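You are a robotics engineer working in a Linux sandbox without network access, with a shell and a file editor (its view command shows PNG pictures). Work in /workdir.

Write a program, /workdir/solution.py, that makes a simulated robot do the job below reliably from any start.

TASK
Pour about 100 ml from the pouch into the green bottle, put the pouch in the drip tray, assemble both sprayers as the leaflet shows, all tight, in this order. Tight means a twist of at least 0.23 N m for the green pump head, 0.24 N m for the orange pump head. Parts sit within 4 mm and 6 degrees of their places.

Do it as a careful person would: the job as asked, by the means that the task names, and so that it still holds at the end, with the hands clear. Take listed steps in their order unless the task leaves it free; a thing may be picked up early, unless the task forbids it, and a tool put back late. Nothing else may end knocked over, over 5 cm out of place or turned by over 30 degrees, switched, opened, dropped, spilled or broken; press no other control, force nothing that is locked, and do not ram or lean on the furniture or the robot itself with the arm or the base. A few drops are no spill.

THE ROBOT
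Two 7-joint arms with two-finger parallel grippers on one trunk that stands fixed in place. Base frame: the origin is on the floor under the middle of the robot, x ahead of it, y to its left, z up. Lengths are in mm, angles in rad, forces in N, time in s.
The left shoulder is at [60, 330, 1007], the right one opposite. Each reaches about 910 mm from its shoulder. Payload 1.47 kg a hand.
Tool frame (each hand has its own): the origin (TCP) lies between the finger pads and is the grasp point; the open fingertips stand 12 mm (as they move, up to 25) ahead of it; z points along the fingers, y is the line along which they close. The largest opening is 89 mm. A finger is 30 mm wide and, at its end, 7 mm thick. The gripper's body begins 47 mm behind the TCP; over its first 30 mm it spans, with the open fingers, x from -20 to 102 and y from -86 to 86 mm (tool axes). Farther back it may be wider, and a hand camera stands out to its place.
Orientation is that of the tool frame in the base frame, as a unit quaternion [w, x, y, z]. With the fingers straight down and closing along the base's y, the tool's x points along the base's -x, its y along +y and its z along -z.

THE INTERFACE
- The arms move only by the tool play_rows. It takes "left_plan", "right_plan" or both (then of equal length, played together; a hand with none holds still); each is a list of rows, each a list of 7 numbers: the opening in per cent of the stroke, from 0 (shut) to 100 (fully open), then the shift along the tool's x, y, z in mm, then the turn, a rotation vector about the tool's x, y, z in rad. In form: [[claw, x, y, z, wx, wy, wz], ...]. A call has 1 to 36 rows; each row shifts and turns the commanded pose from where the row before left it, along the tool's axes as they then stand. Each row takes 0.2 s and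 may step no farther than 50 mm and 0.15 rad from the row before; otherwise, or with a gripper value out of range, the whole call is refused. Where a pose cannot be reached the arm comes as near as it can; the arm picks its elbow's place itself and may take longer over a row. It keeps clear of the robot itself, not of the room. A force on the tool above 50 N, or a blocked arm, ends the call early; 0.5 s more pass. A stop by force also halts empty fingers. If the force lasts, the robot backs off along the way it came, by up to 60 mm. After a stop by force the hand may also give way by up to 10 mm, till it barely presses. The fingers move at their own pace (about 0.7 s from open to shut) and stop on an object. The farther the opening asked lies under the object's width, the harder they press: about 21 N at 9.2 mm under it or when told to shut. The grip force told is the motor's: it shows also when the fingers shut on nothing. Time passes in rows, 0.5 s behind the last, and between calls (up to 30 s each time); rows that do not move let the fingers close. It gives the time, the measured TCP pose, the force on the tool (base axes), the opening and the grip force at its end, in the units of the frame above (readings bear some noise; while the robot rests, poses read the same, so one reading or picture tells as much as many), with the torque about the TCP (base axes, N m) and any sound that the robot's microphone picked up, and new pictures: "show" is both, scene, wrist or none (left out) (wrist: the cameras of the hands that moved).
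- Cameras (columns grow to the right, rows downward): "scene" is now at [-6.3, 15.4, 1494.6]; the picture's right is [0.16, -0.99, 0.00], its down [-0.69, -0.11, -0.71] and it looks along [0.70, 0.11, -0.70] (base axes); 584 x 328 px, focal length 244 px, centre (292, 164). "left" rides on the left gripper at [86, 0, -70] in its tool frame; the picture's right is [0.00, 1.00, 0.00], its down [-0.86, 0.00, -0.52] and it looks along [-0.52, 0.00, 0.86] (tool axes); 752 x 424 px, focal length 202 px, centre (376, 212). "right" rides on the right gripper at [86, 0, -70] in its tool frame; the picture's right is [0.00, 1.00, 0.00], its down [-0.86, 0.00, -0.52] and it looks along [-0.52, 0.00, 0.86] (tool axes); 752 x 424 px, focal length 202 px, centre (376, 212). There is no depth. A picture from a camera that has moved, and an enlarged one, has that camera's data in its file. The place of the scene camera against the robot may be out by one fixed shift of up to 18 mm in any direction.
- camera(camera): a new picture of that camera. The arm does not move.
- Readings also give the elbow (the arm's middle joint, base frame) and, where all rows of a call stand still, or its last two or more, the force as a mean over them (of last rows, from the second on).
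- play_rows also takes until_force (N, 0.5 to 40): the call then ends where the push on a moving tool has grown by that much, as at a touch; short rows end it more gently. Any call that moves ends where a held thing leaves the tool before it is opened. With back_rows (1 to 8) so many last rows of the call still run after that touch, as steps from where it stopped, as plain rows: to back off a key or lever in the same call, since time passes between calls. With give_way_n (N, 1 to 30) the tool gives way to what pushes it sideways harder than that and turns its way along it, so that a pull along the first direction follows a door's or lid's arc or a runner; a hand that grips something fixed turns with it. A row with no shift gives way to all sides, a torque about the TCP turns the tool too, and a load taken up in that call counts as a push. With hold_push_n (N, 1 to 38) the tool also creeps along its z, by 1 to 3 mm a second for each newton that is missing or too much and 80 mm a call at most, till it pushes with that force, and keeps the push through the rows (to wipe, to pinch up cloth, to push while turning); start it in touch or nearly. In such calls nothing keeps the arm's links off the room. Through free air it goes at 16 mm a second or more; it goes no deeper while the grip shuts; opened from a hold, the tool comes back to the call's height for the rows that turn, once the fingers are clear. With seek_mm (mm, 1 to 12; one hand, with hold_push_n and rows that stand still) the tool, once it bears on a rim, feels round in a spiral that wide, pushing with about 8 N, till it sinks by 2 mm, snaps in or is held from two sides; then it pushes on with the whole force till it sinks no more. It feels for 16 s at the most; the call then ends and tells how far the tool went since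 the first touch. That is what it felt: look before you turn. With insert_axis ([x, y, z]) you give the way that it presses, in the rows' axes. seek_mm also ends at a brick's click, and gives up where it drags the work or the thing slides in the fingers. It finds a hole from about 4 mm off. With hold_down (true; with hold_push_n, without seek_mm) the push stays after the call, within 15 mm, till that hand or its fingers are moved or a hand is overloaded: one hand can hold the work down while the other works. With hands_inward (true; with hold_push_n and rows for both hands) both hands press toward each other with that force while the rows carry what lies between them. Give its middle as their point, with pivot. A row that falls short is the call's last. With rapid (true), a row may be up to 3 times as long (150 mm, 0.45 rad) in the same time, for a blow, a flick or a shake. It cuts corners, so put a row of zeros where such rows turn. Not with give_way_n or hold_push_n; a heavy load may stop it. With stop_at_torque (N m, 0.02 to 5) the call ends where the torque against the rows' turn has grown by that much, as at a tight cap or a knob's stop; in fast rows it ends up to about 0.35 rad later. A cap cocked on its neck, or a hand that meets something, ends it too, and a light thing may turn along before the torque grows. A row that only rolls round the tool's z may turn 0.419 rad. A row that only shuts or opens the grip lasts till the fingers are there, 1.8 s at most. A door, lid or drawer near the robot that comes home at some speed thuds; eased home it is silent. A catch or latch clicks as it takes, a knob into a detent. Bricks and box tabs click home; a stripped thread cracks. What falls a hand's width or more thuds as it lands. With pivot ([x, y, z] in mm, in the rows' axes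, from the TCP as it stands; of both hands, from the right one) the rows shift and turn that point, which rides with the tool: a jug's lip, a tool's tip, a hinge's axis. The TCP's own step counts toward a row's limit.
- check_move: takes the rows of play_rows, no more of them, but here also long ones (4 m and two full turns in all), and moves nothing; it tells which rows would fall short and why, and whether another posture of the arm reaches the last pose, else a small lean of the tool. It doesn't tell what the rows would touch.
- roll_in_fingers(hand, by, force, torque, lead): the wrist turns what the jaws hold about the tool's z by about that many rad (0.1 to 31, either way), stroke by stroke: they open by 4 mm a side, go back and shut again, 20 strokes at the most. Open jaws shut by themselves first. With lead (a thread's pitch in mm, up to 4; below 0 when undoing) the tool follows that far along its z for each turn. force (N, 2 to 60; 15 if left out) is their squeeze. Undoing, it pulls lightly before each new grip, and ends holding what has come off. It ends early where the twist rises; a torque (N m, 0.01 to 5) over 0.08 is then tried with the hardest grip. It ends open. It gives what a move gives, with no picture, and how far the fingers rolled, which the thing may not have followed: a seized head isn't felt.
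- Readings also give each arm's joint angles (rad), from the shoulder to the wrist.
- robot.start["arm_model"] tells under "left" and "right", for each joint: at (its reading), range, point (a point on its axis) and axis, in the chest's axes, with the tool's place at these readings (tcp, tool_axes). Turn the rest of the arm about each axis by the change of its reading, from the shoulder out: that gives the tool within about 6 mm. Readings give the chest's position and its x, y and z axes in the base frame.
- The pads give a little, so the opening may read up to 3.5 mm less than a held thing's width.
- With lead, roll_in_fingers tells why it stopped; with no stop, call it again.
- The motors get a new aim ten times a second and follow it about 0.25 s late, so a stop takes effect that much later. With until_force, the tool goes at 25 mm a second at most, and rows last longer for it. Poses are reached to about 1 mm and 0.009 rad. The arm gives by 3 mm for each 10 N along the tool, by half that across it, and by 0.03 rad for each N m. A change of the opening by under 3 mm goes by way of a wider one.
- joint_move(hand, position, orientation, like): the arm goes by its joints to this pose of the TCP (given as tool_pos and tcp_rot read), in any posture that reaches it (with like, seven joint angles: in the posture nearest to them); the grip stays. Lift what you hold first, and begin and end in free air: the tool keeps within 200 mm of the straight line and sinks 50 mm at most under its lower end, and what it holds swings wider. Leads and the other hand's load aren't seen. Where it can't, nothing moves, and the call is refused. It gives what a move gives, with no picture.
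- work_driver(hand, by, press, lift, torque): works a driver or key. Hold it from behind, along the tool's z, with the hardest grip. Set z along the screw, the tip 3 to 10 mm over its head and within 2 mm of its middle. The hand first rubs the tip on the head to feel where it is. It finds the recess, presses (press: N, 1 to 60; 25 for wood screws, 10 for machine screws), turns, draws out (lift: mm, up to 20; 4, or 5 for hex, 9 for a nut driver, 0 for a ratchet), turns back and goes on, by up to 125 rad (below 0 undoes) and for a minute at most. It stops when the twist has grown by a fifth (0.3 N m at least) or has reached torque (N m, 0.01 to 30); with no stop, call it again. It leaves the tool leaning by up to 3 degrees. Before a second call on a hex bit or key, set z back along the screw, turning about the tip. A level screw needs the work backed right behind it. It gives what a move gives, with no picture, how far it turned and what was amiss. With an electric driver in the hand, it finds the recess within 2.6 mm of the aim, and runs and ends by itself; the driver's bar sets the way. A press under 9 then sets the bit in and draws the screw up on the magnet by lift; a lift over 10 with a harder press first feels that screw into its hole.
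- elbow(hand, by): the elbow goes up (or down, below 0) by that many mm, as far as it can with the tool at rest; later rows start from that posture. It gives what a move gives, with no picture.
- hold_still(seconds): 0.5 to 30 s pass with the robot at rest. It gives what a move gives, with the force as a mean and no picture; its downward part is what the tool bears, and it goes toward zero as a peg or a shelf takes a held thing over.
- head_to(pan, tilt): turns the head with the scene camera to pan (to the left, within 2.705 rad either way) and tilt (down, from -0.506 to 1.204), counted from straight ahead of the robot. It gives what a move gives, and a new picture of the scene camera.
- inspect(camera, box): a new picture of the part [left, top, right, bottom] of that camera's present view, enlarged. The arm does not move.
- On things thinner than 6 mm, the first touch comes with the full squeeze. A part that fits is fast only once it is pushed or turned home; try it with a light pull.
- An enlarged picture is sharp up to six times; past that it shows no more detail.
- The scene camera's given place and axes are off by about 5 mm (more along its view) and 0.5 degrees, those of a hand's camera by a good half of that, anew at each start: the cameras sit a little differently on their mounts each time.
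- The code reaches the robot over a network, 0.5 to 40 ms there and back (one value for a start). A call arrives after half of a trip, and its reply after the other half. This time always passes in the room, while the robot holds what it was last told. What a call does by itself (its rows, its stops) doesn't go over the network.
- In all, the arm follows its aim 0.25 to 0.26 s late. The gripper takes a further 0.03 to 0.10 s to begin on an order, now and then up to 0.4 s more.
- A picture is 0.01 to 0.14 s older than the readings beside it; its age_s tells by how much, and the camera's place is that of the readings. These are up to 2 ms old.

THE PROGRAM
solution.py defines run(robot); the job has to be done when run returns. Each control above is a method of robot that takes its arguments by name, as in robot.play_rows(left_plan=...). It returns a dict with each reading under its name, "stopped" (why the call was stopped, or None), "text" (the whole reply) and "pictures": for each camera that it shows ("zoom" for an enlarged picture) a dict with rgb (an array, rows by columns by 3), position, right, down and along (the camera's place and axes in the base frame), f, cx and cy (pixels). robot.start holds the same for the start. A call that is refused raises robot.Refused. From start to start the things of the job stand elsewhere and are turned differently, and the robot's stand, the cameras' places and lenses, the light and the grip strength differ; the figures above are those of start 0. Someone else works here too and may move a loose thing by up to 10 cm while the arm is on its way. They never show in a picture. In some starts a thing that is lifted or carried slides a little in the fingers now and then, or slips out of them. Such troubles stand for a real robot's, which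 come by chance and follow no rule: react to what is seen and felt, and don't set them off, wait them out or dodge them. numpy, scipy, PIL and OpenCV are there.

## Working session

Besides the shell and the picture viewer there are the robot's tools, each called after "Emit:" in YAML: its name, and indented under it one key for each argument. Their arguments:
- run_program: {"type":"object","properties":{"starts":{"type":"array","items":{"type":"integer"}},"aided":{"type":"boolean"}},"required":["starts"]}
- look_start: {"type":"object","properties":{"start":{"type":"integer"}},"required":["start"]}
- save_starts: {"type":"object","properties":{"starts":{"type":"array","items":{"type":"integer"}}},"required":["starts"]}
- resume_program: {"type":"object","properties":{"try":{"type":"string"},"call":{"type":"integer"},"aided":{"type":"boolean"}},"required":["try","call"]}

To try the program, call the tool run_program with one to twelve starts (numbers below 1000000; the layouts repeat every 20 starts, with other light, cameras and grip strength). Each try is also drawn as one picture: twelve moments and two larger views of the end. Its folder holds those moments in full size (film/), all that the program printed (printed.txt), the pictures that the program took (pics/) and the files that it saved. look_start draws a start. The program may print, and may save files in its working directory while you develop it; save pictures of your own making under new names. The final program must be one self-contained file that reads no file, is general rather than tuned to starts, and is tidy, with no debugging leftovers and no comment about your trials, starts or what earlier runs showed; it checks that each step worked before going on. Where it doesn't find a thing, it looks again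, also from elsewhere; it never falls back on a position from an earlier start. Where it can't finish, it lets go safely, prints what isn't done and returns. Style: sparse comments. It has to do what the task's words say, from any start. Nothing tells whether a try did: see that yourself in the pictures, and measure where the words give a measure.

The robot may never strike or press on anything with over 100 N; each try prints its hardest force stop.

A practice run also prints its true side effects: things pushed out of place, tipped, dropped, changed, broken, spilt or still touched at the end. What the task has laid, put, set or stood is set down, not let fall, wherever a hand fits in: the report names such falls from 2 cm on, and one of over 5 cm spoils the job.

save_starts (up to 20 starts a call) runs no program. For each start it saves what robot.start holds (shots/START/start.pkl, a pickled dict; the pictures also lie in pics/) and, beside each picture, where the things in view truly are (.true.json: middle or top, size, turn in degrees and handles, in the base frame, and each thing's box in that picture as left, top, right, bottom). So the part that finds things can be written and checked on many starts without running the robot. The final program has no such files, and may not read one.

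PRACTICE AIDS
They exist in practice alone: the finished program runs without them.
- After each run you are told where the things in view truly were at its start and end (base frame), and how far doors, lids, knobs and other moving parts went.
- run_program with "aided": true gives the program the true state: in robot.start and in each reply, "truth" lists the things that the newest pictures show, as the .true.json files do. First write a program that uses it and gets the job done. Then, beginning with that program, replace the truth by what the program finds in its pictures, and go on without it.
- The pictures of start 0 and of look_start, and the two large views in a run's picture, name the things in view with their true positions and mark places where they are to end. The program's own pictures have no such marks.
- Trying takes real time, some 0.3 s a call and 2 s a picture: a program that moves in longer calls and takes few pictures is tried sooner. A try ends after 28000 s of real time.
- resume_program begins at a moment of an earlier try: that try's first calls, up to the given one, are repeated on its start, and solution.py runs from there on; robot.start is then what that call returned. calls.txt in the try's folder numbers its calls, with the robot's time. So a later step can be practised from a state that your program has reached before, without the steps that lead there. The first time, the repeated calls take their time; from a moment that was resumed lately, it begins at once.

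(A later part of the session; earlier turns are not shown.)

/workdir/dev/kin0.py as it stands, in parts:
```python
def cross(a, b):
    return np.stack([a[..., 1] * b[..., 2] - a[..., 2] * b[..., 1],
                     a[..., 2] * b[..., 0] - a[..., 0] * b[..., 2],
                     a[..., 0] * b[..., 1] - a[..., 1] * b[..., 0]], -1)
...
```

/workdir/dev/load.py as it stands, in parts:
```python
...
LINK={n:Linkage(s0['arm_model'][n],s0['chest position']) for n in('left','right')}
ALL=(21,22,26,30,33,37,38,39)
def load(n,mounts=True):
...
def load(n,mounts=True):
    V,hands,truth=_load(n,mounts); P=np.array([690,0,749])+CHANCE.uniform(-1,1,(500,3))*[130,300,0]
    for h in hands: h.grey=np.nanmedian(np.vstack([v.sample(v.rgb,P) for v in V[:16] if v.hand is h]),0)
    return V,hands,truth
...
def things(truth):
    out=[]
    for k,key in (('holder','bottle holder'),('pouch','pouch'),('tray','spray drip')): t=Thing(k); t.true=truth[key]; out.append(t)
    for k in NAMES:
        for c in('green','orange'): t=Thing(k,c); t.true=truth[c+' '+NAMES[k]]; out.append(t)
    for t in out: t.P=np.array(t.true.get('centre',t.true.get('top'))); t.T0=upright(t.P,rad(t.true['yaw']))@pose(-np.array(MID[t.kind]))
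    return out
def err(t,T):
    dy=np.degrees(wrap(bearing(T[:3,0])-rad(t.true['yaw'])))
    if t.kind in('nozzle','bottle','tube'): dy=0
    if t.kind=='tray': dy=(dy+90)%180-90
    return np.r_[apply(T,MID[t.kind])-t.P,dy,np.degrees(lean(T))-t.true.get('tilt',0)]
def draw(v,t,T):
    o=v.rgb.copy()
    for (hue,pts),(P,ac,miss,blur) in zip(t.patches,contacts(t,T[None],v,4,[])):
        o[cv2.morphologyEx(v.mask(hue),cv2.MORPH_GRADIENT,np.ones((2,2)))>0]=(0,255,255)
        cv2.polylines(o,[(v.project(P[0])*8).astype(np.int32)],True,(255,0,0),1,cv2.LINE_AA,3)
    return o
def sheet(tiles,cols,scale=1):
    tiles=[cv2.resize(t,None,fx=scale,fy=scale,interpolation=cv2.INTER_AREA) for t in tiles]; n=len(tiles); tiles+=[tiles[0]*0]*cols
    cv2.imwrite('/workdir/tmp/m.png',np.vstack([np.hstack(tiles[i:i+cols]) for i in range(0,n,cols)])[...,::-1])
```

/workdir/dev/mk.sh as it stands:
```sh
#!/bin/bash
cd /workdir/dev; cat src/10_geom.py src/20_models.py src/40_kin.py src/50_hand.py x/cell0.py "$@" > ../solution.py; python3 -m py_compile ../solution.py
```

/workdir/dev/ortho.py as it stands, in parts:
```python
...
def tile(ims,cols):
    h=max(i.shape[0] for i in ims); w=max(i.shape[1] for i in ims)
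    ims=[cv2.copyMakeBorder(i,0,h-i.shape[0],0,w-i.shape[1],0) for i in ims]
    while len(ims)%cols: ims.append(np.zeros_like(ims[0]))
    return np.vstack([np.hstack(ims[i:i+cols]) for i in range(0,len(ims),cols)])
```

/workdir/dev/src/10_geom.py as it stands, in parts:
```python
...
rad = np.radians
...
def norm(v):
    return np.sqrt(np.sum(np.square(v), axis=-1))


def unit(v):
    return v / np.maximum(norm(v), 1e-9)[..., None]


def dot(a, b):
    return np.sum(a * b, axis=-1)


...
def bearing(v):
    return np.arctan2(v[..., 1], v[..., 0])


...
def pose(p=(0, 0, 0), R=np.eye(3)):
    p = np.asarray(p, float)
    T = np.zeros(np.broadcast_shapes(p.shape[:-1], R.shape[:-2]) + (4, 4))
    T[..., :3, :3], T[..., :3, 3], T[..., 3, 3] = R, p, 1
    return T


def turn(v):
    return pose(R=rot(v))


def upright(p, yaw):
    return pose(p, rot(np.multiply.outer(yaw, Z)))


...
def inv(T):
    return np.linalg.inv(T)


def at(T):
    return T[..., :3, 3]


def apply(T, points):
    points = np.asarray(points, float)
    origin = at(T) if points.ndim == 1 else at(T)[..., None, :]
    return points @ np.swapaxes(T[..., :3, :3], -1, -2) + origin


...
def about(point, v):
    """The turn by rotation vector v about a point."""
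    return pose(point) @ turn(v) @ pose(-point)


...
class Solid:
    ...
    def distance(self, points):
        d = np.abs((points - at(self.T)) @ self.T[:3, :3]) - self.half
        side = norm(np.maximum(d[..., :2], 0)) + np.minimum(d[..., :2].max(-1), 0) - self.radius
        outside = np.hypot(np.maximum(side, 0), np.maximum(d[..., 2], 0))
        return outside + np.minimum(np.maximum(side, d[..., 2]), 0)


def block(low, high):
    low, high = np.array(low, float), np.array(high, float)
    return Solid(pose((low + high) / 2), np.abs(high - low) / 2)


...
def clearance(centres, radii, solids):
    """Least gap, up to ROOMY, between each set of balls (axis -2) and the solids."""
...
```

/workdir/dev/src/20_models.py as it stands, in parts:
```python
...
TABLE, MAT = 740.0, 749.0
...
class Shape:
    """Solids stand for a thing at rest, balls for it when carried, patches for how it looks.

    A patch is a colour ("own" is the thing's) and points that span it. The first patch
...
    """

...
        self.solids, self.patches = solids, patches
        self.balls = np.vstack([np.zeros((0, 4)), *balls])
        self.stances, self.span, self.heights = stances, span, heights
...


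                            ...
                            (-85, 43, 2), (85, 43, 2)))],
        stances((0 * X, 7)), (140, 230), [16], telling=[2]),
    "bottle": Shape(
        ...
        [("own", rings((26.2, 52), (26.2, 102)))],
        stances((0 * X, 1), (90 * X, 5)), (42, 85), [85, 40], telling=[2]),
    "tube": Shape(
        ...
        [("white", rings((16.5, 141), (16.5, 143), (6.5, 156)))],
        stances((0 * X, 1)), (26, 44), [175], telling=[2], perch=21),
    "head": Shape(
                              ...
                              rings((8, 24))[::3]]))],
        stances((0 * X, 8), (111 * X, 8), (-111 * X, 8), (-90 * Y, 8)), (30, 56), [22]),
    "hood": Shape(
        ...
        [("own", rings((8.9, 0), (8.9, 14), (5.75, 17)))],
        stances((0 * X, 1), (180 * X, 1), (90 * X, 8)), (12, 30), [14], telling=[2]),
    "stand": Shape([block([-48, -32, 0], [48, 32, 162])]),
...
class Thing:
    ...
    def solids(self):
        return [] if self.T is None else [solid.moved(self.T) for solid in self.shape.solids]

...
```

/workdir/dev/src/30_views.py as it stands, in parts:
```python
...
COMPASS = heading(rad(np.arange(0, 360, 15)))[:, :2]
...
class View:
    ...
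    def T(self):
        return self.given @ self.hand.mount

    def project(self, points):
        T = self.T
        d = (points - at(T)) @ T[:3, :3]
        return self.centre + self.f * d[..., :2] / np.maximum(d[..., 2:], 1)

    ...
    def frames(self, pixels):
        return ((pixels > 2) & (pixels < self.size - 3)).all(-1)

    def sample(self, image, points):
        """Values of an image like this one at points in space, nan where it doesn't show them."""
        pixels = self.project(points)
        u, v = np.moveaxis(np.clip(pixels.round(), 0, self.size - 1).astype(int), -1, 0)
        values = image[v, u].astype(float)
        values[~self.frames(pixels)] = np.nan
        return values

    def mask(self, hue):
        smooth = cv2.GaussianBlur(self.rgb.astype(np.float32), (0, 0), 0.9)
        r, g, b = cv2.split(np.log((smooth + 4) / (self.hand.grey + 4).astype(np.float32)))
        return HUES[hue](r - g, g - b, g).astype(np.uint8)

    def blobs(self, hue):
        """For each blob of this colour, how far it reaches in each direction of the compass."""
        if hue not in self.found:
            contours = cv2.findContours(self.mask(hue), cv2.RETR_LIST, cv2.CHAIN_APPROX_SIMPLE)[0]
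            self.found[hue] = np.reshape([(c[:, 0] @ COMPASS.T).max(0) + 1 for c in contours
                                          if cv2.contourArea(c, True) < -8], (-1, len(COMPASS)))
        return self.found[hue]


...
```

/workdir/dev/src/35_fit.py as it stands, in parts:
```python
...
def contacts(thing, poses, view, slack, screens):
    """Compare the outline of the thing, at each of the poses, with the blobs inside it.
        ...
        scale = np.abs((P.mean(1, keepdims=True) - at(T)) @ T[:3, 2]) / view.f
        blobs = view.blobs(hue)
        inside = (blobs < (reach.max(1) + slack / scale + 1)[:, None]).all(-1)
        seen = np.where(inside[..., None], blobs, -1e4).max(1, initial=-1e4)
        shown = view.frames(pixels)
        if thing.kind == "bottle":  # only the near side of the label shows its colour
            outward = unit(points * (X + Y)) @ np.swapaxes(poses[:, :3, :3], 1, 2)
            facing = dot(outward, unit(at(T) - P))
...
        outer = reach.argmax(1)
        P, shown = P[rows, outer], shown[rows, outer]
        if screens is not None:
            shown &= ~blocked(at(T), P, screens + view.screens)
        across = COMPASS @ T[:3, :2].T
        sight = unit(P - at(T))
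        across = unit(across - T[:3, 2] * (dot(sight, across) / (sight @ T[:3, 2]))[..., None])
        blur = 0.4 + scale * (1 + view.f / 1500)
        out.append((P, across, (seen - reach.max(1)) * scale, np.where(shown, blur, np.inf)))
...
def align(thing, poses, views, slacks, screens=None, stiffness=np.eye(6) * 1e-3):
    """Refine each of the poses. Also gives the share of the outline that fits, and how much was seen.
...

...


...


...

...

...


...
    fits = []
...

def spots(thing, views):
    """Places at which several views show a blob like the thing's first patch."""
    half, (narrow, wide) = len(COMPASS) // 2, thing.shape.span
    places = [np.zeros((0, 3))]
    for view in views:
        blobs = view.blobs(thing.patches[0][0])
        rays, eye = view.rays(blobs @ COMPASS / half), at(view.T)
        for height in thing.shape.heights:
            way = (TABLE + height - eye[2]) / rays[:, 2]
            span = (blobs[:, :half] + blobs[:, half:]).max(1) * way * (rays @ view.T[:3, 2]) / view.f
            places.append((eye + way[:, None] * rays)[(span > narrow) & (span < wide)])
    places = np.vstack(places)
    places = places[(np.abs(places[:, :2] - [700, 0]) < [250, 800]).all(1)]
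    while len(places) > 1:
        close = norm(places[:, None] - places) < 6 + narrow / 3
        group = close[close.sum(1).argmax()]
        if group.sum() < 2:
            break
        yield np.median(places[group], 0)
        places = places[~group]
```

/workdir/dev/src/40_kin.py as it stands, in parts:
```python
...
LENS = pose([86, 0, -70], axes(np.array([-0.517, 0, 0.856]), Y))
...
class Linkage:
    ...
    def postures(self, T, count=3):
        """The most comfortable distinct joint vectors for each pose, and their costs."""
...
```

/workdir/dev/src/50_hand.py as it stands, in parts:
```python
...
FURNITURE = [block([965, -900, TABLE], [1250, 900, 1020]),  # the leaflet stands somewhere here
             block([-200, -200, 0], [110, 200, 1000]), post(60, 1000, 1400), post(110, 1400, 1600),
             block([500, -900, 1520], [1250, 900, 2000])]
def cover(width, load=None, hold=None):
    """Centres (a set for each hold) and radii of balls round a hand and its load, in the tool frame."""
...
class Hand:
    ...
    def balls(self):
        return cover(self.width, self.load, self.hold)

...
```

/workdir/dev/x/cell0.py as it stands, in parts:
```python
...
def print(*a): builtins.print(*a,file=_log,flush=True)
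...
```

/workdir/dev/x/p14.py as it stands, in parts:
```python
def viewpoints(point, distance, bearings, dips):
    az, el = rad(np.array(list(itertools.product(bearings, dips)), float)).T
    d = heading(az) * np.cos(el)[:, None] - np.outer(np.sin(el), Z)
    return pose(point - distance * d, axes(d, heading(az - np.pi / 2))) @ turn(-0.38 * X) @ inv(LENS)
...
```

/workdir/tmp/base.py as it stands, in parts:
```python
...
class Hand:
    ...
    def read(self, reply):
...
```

View /workdir/tmp/m.png

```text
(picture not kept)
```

```bash
cd /workdir/dev; python3 - <<'E'
s=open('src/35_fit.py').read()
s=s.replace('''            reach[facing < -0.05] -= 1e3
            shown &= facing.max(1, keepdims=True) > 0.35
''','''            shown &= (facing > -0.14) & (facing.max(1, keepdims=True) > 0.45)
''')
a=s.index('def recognise'); b=s.index('def spots')
s=s[:a]+'''RESTING = np.diag([0, 0, 1e5, 1e9, 1e9, 0])


def recognise(thing, spot, views, screens, ground):
    """The best pose of the thing with its first patch near this spot, how well it fits,
    and by how much it beats the best pose that is turned quite differently."""
    views = [view for view in views if view.frames(view.project(spot))] or views
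    shape, points = thing.shape, np.vstack([[0, 0, 0], *(points for _, points in thing.patches)])
    poses = pose(spot) @ shape.stances @ pose(-thing.patches[0][1].mean(0))
    poses[:, 2, 3] = ground + shape.perch - apply(shape.stances, points)[..., 2].min(1)
    slacks = max(shape.span[1] / 9, 20) * np.array([1, 0.8, 0.6, 0.4, 0.25])
    poses, quality, _ = align(thing, poses, views, slacks, stiffness=RESTING)
    level, resting, _ = align(thing, poses[np.argsort(-quality)[:5]], views, (6, 3, 3), screens, RESTING)
    loose, tilted, _ = align(thing, level, views, (14, 10, 6, 3, 3), screens)
    poses, quality = np.vstack([level, loose]), np.append(resting, tilted - 0.09)
    best = quality.argmax()
    alike = dot(*np.swapaxes(np.broadcast_arrays(poses, poses[best]), -1, -2))[:, shape.telling].min(1) > 0.8
    return poses[best], quality[best], quality[best] - quality[~alike].max(initial=0)


def neck_first(T, views):
    """The label doesn't tell which way a bottle lies, but its foot is broad and bright."""
    flipped = T @ about(77 * Z, np.pi * T[2, :3])
    side = unit(np.cross(T[:3, 2], Z))

    def blue(T):
        points = apply(T, np.outer(range(6, 18, 2), Z))[:, None] + np.outer([-22, -20, 20, 22], side)
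        return np.array([view.sample(view.rgb[..., 2], points) for view in views])

    return T if np.nansum(blue(T) - blue(flipped)) > 0 else flipped


def mat_pose(views):
    step, corner = 3, np.array([475, -750, MAT])
    grid = corner + step * np.moveaxis(np.mgrid[:160, :500, :1][..., 0], 0, -1)
    wood = np.array([view.sample(view.mask("wood"), grid) for view in views])
    bare = ndimage.binary_fill_holes(np.nansum(wood - 0.5, 0) < 0).astype(np.uint8)
    score = 2 * bare.astype(np.float32) - 1
    fits = []
    for yaw in np.arange(-12, 12.1, 0.4):
        spin = cv2.getRotationMatrix2D((250, 80), -yaw, 1)
        sums = cv2.boxFilter(cv2.warpAffine(score, spin, (500, 160), borderValue=-1), -1,
                             (880 // step, 340 // step), borderType=cv2.BORDER_CONSTANT)
        _, top, _, where = cv2.minMaxLoc(sums)
        fits.append((top, yaw, *cv2.invertAffineTransform(spin) @ [*where, 1]))
    top, yaw, column, row = max(fits)
    return upright([*corner[:2] + step * np.array([row, column]), TABLE], rad(yaw)) if top > 0.5 else None


'''+s[b:]
open('src/35_fit.py','w').write(s)
s=open('src/20_models.py').read()
s=s.replace('''    shows about `span` mm wide, at one of the `heights` over the table.
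    """

    def __init__(self, solids, balls=(), patches=(), stances=None, span=None, heights=None):''','''    shows about `span` mm wide, at one of the `heights` over the table. The `telling` axes are
    those whose direction matters, and `perch` is how high over the ground the thing rests.
    """

    def __init__(self, solids, balls=(), patches=(), stances=None, span=None, heights=None,
                 telling=(0, 2), perch=0):''')
s=s.replace('''        self.stances, self.span, self.heights = stances, span, heights
''','''        self.stances, self.span, self.heights = stances, span, heights
        self.telling, self.perch = telling, perch
''')
s=s.replace('(140, 230), [16])','(140, 230), [16], telling=[2])').replace('[85, 40])','[85, 40], telling=[2])').replace('[175])','[175], telling=[2], perch=21)').replace('(12, 30), [14])','(12, 30), [14], telling=[2])')
s=s.replace('(100 * X, 8), (-100 * X, 8)','(111 * X, 8), (-111 * X, 8)')
open('src/20_models.py','w').write(s)
s=open('src/30_views.py').read()
s=s.replace("(c[:, 0] @ COMPASS.T).max(0) for c","(c[:, 0] @ COMPASS.T).max(0) + 1 for c")
open('src/30_views.py','w').write(s)
E
cat > t_sur.py <<'E'
from load import *
R={}
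for n in ALL:
    V,hands,truth=load(n); TH=things(truth); S=V[:16]; t0=time.process_time()
    M=mat_pose(S); st=upright((np.array(truth['green tube']['centre'])+truth['orange tube']['centre'])/2,rad(truth['green tube']['yaw']+90))
    print(n,'mat',at(M)[:2]-apply(st,[-20,300,0])[:2],np.degrees(bearing(M[:3,0])).round(1),truth['green tube']['yaw']+90)
    ground=lambda p: MAT if (abs(apply(inv(M),p)[:2])<[170,440]).all() else TABLE
    for t in TH:
        known=[s for o in TH for s in o.solids()]
        sp=[p for p in spots(t,S) if min([s.distance(p) for s in known]+[9])>6][:4]
        F=sorted([recognise(t,p,S,known,ground(p)) for p in sp],key=lambda f:-f[1])
        if not F: print('  ',t,'none'); continue
        t.T,q,lead=F[0]; e=err(t,t.T)
        if t.kind=='tube': e[:3]=min([err(o,t.T)[:3] for o in TH if o.kind=='tube'],key=norm)
        R.setdefault(t.kind,[]).append(np.r_[e,q,lead,F[1][1] if len(F)>1 else 0])
        if abs(e[:3]).max()>2.5 or abs(e[3:]).max()>5 or q<.5: print('  ',t,e,np.array([f[1] for f in F]),lead.round(2),t.true.get('tilt'))
    print('   cpu',round(time.process_time()-t0,1))
for k,v in R.items(): print('%8s'%k,np.median(v,0),np.percentile(abs(v-np.median(v,0)),75,axis=0)[:5],np.min(v,0)[5].round(2),np.max(v,0)[7].round(2))
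E
timeout 500 python3 t_sur.py
```

```text
21 mat [1. 0.] 0.0 0.0
   pouch [-0.36 -0.17  0.52 -0.01  0.97] [0.31 0.13] 0.06 0
   tray [-358.14 -171.47   -9.    -70.55    0.  ] [0.05 0.05 0.  ] 0.05 None
   green bottle [2.73 0.68 0.   0.   0.  ] [0.63 0.61 0.43 0.09] 0.54 0
   orange bottle [ 1.08 -2.23  0.    0.    0.  ] [0.44 0.28 0.   0.  ] 0.35 0
   orange trigger [ 0.82 -2.08  0.   -0.35  0.  ] [0.44 0.  ] 0.09 0
   green nozzle [  0.58   0.49   0.6    0.   180.  ] [0.75] 0.01 0
   orange nozzle [  1.03  -0.12   0.6    0.   180.  ] [0.73 0.14] 0.01 0
   green hood [ 0.18 -0.2   3.31  1.77  4.02] [0.61 0.34 0.  ] 0.04 0
   orange tube [ 5.61 -1.35  2.03  0.    3.83] [0.61 0.06 0.04] 0.61 0
   cpu 5.4
22 mat [-3.2   0.84] -0.4 -1.0
   pouch [  -8.77    1.6    -2.6  -151.35  -11.  ] [0.07] 0.01 11
   tray [-0.23 -0.29  0.    0.38  0.  ] [0.41 0.17] 0.41 None
   orange nozzle [  1.15   0.27   0.6    0.   180.  ] [0.73 0.18] 0.01 0
   cpu 4.6
26 mat [2. 2.] 0.0 0.0
   pouch [0.48 0.54 0.4  0.56 0.  ] [0.4] 0.33 0
   green bottle [ -17.62 -204.28   -9.      0.      0.  ] [0.12 0.11 0.08 0.05] 0.01 0
   green head [ 417.05 -145.     -8.   -158.86   71.  ] [0.1  0.09] 0.02 19
   cpu 5.2
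30 mat [ 1. -1.] 0.0 0.0
   pouch [ 1.08 -1.06  0.4   1.29  0.  ] [0.34 0.1 ] 0.09 0
   cpu 5.7
33 mat [-2.  1.] 0.0 0.0
   pouch [-1.15 -0.06  0.4   1.78  0.  ] [0.36] 0.02 0
   green bottle [-0.28 -0.53  0.    0.    0.  ] [0.49 0.14 0.14 0.12] 0.42 0
   orange bottle [205.95   4.81 -65.9    0.   114.85] [0.35 0.14 0.12 0.05] 0.01 0
   green nozzle [-0.61 -1.29  0.9   0.   90.  ] [0.85] 0.01 0
   orange hood [177.57 244.99  -9.5   93.99  90.  ] [0.19 0.08] 0.02 0
   cpu 5.9
37 mat [-2. -2.] 0.0 0.0
   pouch [ 0.14 -2.3  -1.27  0.58  1.06] [0.39 0.1 ] 0.12 0
   orange nozzle [-92.06   5.61   0.4    0.     0.  ] [0.85 0.29] 0.03 0
   cpu 6.0
38 mat [-2.  0.] 0.0 0.0
   pouch [ 0.08 -0.61  0.4   0.77  0.  ] [0.42] 0.15 0
   tray [ 0.57 -0.65  0.    0.01  0.  ] [0.35 0.13 0.05] 0.35 None
   green trigger [  3.5   -3.04  -1.16 177.23 -17.15] [0.56 0.   0.   0.  ] 0.01 21
   cpu 5.0
39 mat [1. 0.] 0.0 0.0
   pouch [-0.29 -0.93  0.4   2.13  0.  ] [0.34 0.07] 0.2 0
   tray [ 7.62  3.52 -0.    6.51  0.  ] [0.18 0.12 0.06 0.05] 0.18 None
   orange hood [-25.38 192.13 -10.27 107.97  87.34] [0.37 0.32] 0.05 0
   cpu 4.9
  holder [ 0.26 -0.49  0.   -0.02  0.    0.81  0.28  0.1 ] [0.88 0.4  0.   0.16 0.  ] 0.72 0.33
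   pouch [-0.11 -0.39  0.4   0.68  0.    0.35  0.1   0.04] [1.08 1.18 0.51 1.19 0.99] 0.07 0.13
    tray [-0.23 -0.47  0.    0.02  0.    0.57  0.57  0.07] [2.61 1.67 0.   1.93 0.  ] 0.05 0.17
  bottle [ 0.31 -0.53  0.    0.    0.    0.64  0.53  0.2 ] [1.12 1.27 0.   0.   0.  ] 0.12 0.79
    head [-0.05 -0.44  0.   -0.11  0.    0.63  0.31  0.11] [0.8  0.62 0.   0.6  0.  ] 0.1 0.73
 trigger [ 0.77 -0.52 -0.   -0.01  0.    0.66  0.08  0.  ] [0.83 0.92 0.   0.9  0.  ] 0.44 0.09
  nozzle [ 0.37 -0.48  0.4   0.    0.    0.75  0.03  0.  ] [ 0.84  0.81  0.2   0.   25.5 ] 0.58 0.29
    hood [ 0.73 -0.28  0.2   0.4   0.    0.68  0.12  0.  ] [1.04 1.42 0.77 1.48 1.15] 0.19 0.34
    tube [ 0.19 -0.39  0.    0.    0.    0.75  0.75  0.37] [0.63 0.88 0.   0.   0.  ] 0.61 0.86
```

```bash
cd /workdir/dev; sed -n '1,4p' x/p14.py > /workdir/tmp/vp.py; cat > t_cov.py <<'E'
from load import *
exec(open('/workdir/tmp/vp.py').read()); exec(open('src/50_hand.py').read())
L=LINK['left']; C=[]
for y in range(-400,601,100):
  for x in (620,680):
    for az in (-80,-60,-40,-20,0,20,40,60):
      for el in (45,55,70,85):
        E=viewpoints(np.array([x,y,750.]),520,[az],[el]); Q,c=L.postures(E)
        sol=FURNITURE+[block([460,-900,740],[1000,900,1010])]+LINK['right'].solids(np.array([-.5,-.3,0,1.85,0,1.4,0]))
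        if c[0,0]<1.3 and Q[0,0,5]>.15 and clearance(apply(E,cover(89)[0]),cover(89)[1],sol)[0]>15 and clearance(*L.balls(Q[0,:1]),sol)[0]>15: C.append(((x,y,az,el),E[0]@LENS,c[0,0]))
G=np.array([(x,y,0.) for x in range(490,840,35) for y in range(-590,600,35)])
def cov(T):
    out=np.zeros((len(G),7))
    for m in (1,-1):
        for k,z,mar in ((0,755,35),(1,826,40),(6,990,20)):
            P=G*[1,m,1]+z*Z; d=apply(inv(T),P); uv=202*d[:,:2]/d[:,2:]; r=202*mar/d[:,2]
            ok=(abs(uv[:,0])<209-r)&(uv[:,1]>-212+r)&(uv[:,1]<24-r)&(norm(d)<720)&(d[:,2]>0); v=unit(P-at(T))*[1,m,1]
            out[:,k]+=ok&((v[:,2]>-.86)|(k!=1))
            if k==0: out[:,2]+=ok&(v[:,1]>.25); out[:,3]+=ok&(v[:,1]<-.25); out[:,4]+=ok&(v[:,2]<-.93); out[:,5]+=ok&(v[:,0]<.08)
    return out
V=np.array([cov(c[1]) for c in C]); W=np.array([2,2,.7,.7,1,.6,.4]); cap=np.array([3,1.5,1,1,1,1,1.5]); comfort=np.array([c[2] for c in C])
sc=lambda S:((1-np.exp(-S/cap))@W).mean(-1)
pick=[]
for it in range(27):
    if len(pick)==9: pick.pop(0)
    pick.append(int((sc(V[pick].sum(0)+V)-.02*comfort-np.isin(np.arange(len(C)),pick)).argmax()))
S=V[pick].sum(0); print(len(C),sc(S),sorted([(*C[i][0],round(C[i][2],1)) for i in pick],key=lambda c:c[1]),S.min(0),np.percentile(S,10,axis=0))
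for i in pick: print(C[i][0],at(C[i][1]).round())
E
python3 t_cov.py | sed 's/np.float64//g'
cat > t_cloud.py <<'E'
from load import *
kind=sys.argv[1]; D=[]
for n in ALL:
    V,hands,truth=load(n)
    for t in things(truth):
        if t.kind==kind and not t.true.get('tilt'):
            vs=[v for v in V if v.tag in(str(t),'survey')]
            for v in vs:
                for hue,_ in t.patches: v.blobs(hue)
                v.rgb=None
            D.append((t,vs))
k=int(sys.argv[2]); pts=D[0][0].patches[k][1]; p0=pts.copy()
for it in range(10):
    A=np.tile(np.eye(3)*1.,(len(pts),1,1)); b=np.zeros((len(pts),3)); q=[]
    for t,vs in D:
        T=t.T0@turn(0*Z)
        for v in vs:
            P,ac,miss,blur=[x[0] for x in contacts(t,T[None],v,10,[])[k]]
            i=norm(apply(inv(T),P)[:,None]-pts).argmin(1); a=ac@T[:3,:3]; w=np.isfinite(blur)/(1+(miss/4)**2)**2; q+=list((1/(1+(miss/blur)**2))[np.isfinite(blur)])
            np.add.at(A,i,w[:,None,None]*a[:,:,None]*a[:,None]); np.add.at(b,i,(w*miss)[:,None]*a)
    if it in(0,9): print('quality',np.mean(q))
    pts+=np.linalg.solve(A,b[...,None])[...,0]
for a,p,w in zip(p0,pts,np.trace(A,axis1=1,axis2=2)-3):
    if w>8: print(a,p.round(1),int(w))
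E
python3 t_cloud.py pouch 0
```

```text
343 6.79020773102536 [(620, -200, -20, 55, (0.2)), (680, 100, 0, 85, (0.0)), (680, 200, 0, 85, (0.4)), (680, 200, 0, 55, (0.2)), (680, 300, 0, 85, (0.2)), (680, 400, -20, 85, (0.1)), (680, 400, -60, 55, (0.3)), (620, 500, -40, 45, (0.4)), (680, 500, 0, 85, (0.0))] [6. 3. 0. 1. 1. 0. 0.] [9. 4. 2. 2. 2. 0. 1.]
(680, 100, 0, 85) [ 635.  100. 1268.]
(620, -200, -20, 55) [ 340.  -98. 1176.]
(680, 400, -20, 85) [ 637.  416. 1268.]
(680, 400, -60, 55) [ 531.  658. 1176.]
(680, 200, 0, 85) [ 635.  200. 1268.]
(620, 500, -40, 45) [ 338.  736. 1118.]
(680, 500, 0, 85) [ 635.  500. 1268.]
(680, 200, 0, 55) [ 382.  200. 1176.]
(680, 300, 0, 85) [ 635.  300. 1268.]
quality 0.405672751508147
quality 0.5353929157762776
[-55.   0.   0.] [-55.4   2.4   5.4] 97
[55.  0.  0.] [51.7  4.7  2. ] 45
[-60.   0. 130.] [-60.9   1.9 130.4] 9
[ 60.   0. 130.] [ 60.7  -1.7 130. ] 11
[-63.   0. 251.] [-59.3  -2.7 252.8] 47
[ 17.   0. 251.] [ 13.4  -2.2 252.7] 42
[ 62.   0. 230.] [ 57.5   3.1 227.8] 12
[ 0. 28.  0.] [-3.5 30.1 -0.8] 55
[-30.  22.   0.] [-34.7  24.9   1.9] 78
[30. 22.  0.] [33.5 22.4  0.2] 67
[-55.   0.   0.] [-51.6  -6.2   2.6] 55
[55.  0.  0.] [54.6 -1.3  4.9] 83
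[-63.   0. 251.] [-62.4  -2.5 251.8] 121
[ 17.   0. 251.] [ 14.2   2.2 247.3] 10
[ 62.   0. 230.] [ 60.5   0.5 230. ] 96
[  0. -28.   0.] [ -2.2 -28.   -3.5] 47
[-30. -22.   0.] [-30.5 -21.8  -2.4] 62
[ 30. -22.   0.] [ 33.6 -19.6  -5. ] 78
```

```bash
cd /workdir/dev; cat > t_ov2.py <<'E'
from load import *
tiles=[]
for a in sys.argv[1:]:
    n,name=a.split(':'); name=name.replace('_',' ')
    V,hands,truth=load(int(n)); t=[t for t in things(truth) if str(t)==name][0]; vs=[v for v in V if v.tag in(name,'survey') and v.frames(v.project(t.P))]
    T,q,_=align(t,t.T0[None],vs,(30,20,15,10,8,5,3,3),[]); T=T[0]; print(a,q,err(t,T),len(vs),[p.round() for p in spots(t,V[:16])][:7])
    for v in vs[-6:]:
        o=draw(v,t,T); uv=v.project(apply(T,np.vstack([p for _,p in t.patches]))); c=(uv.max(0)+uv.min(0))/2; r=min(int((uv.max(0)-uv.min(0)).max()*1.15),500)
        tiles.append(cv2.resize(cv2.getRectSubPix(o,(r,r),tuple(np.clip(c,0,v.size-1))),(210,210),interpolation=cv2.INTER_AREA if r>210 else cv2.INTER_CUBIC))
sheet(tiles,6)
E
python3 t_ov2.py 22:pouch 21:pouch 30:pouch 21:tray | sed 's/array//g'
```

```text
22:pouch [0.13] [-2.52 -2.23  8.13  6.59 -8.51] 9 [([612., 437., 870.])]
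21:pouch [0.42] [ 0.05 -0.37  0.25 -0.15  1.22] 10 [([733., 382., 870.]), ([716., 323., 870.])]
30:pouch [0.36] [ 0.71  0.65 -1.73  1.79  0.71] 11 [([575.,  58., 870.]), ([558., 139., 870.])]
21:tray [0.32] [ 0.3   0.34  0.48 -0.29  0.72] 13 [([804., 268., 756.]), ([940., 171., 756.]), ([459., 120., 756.])]
```

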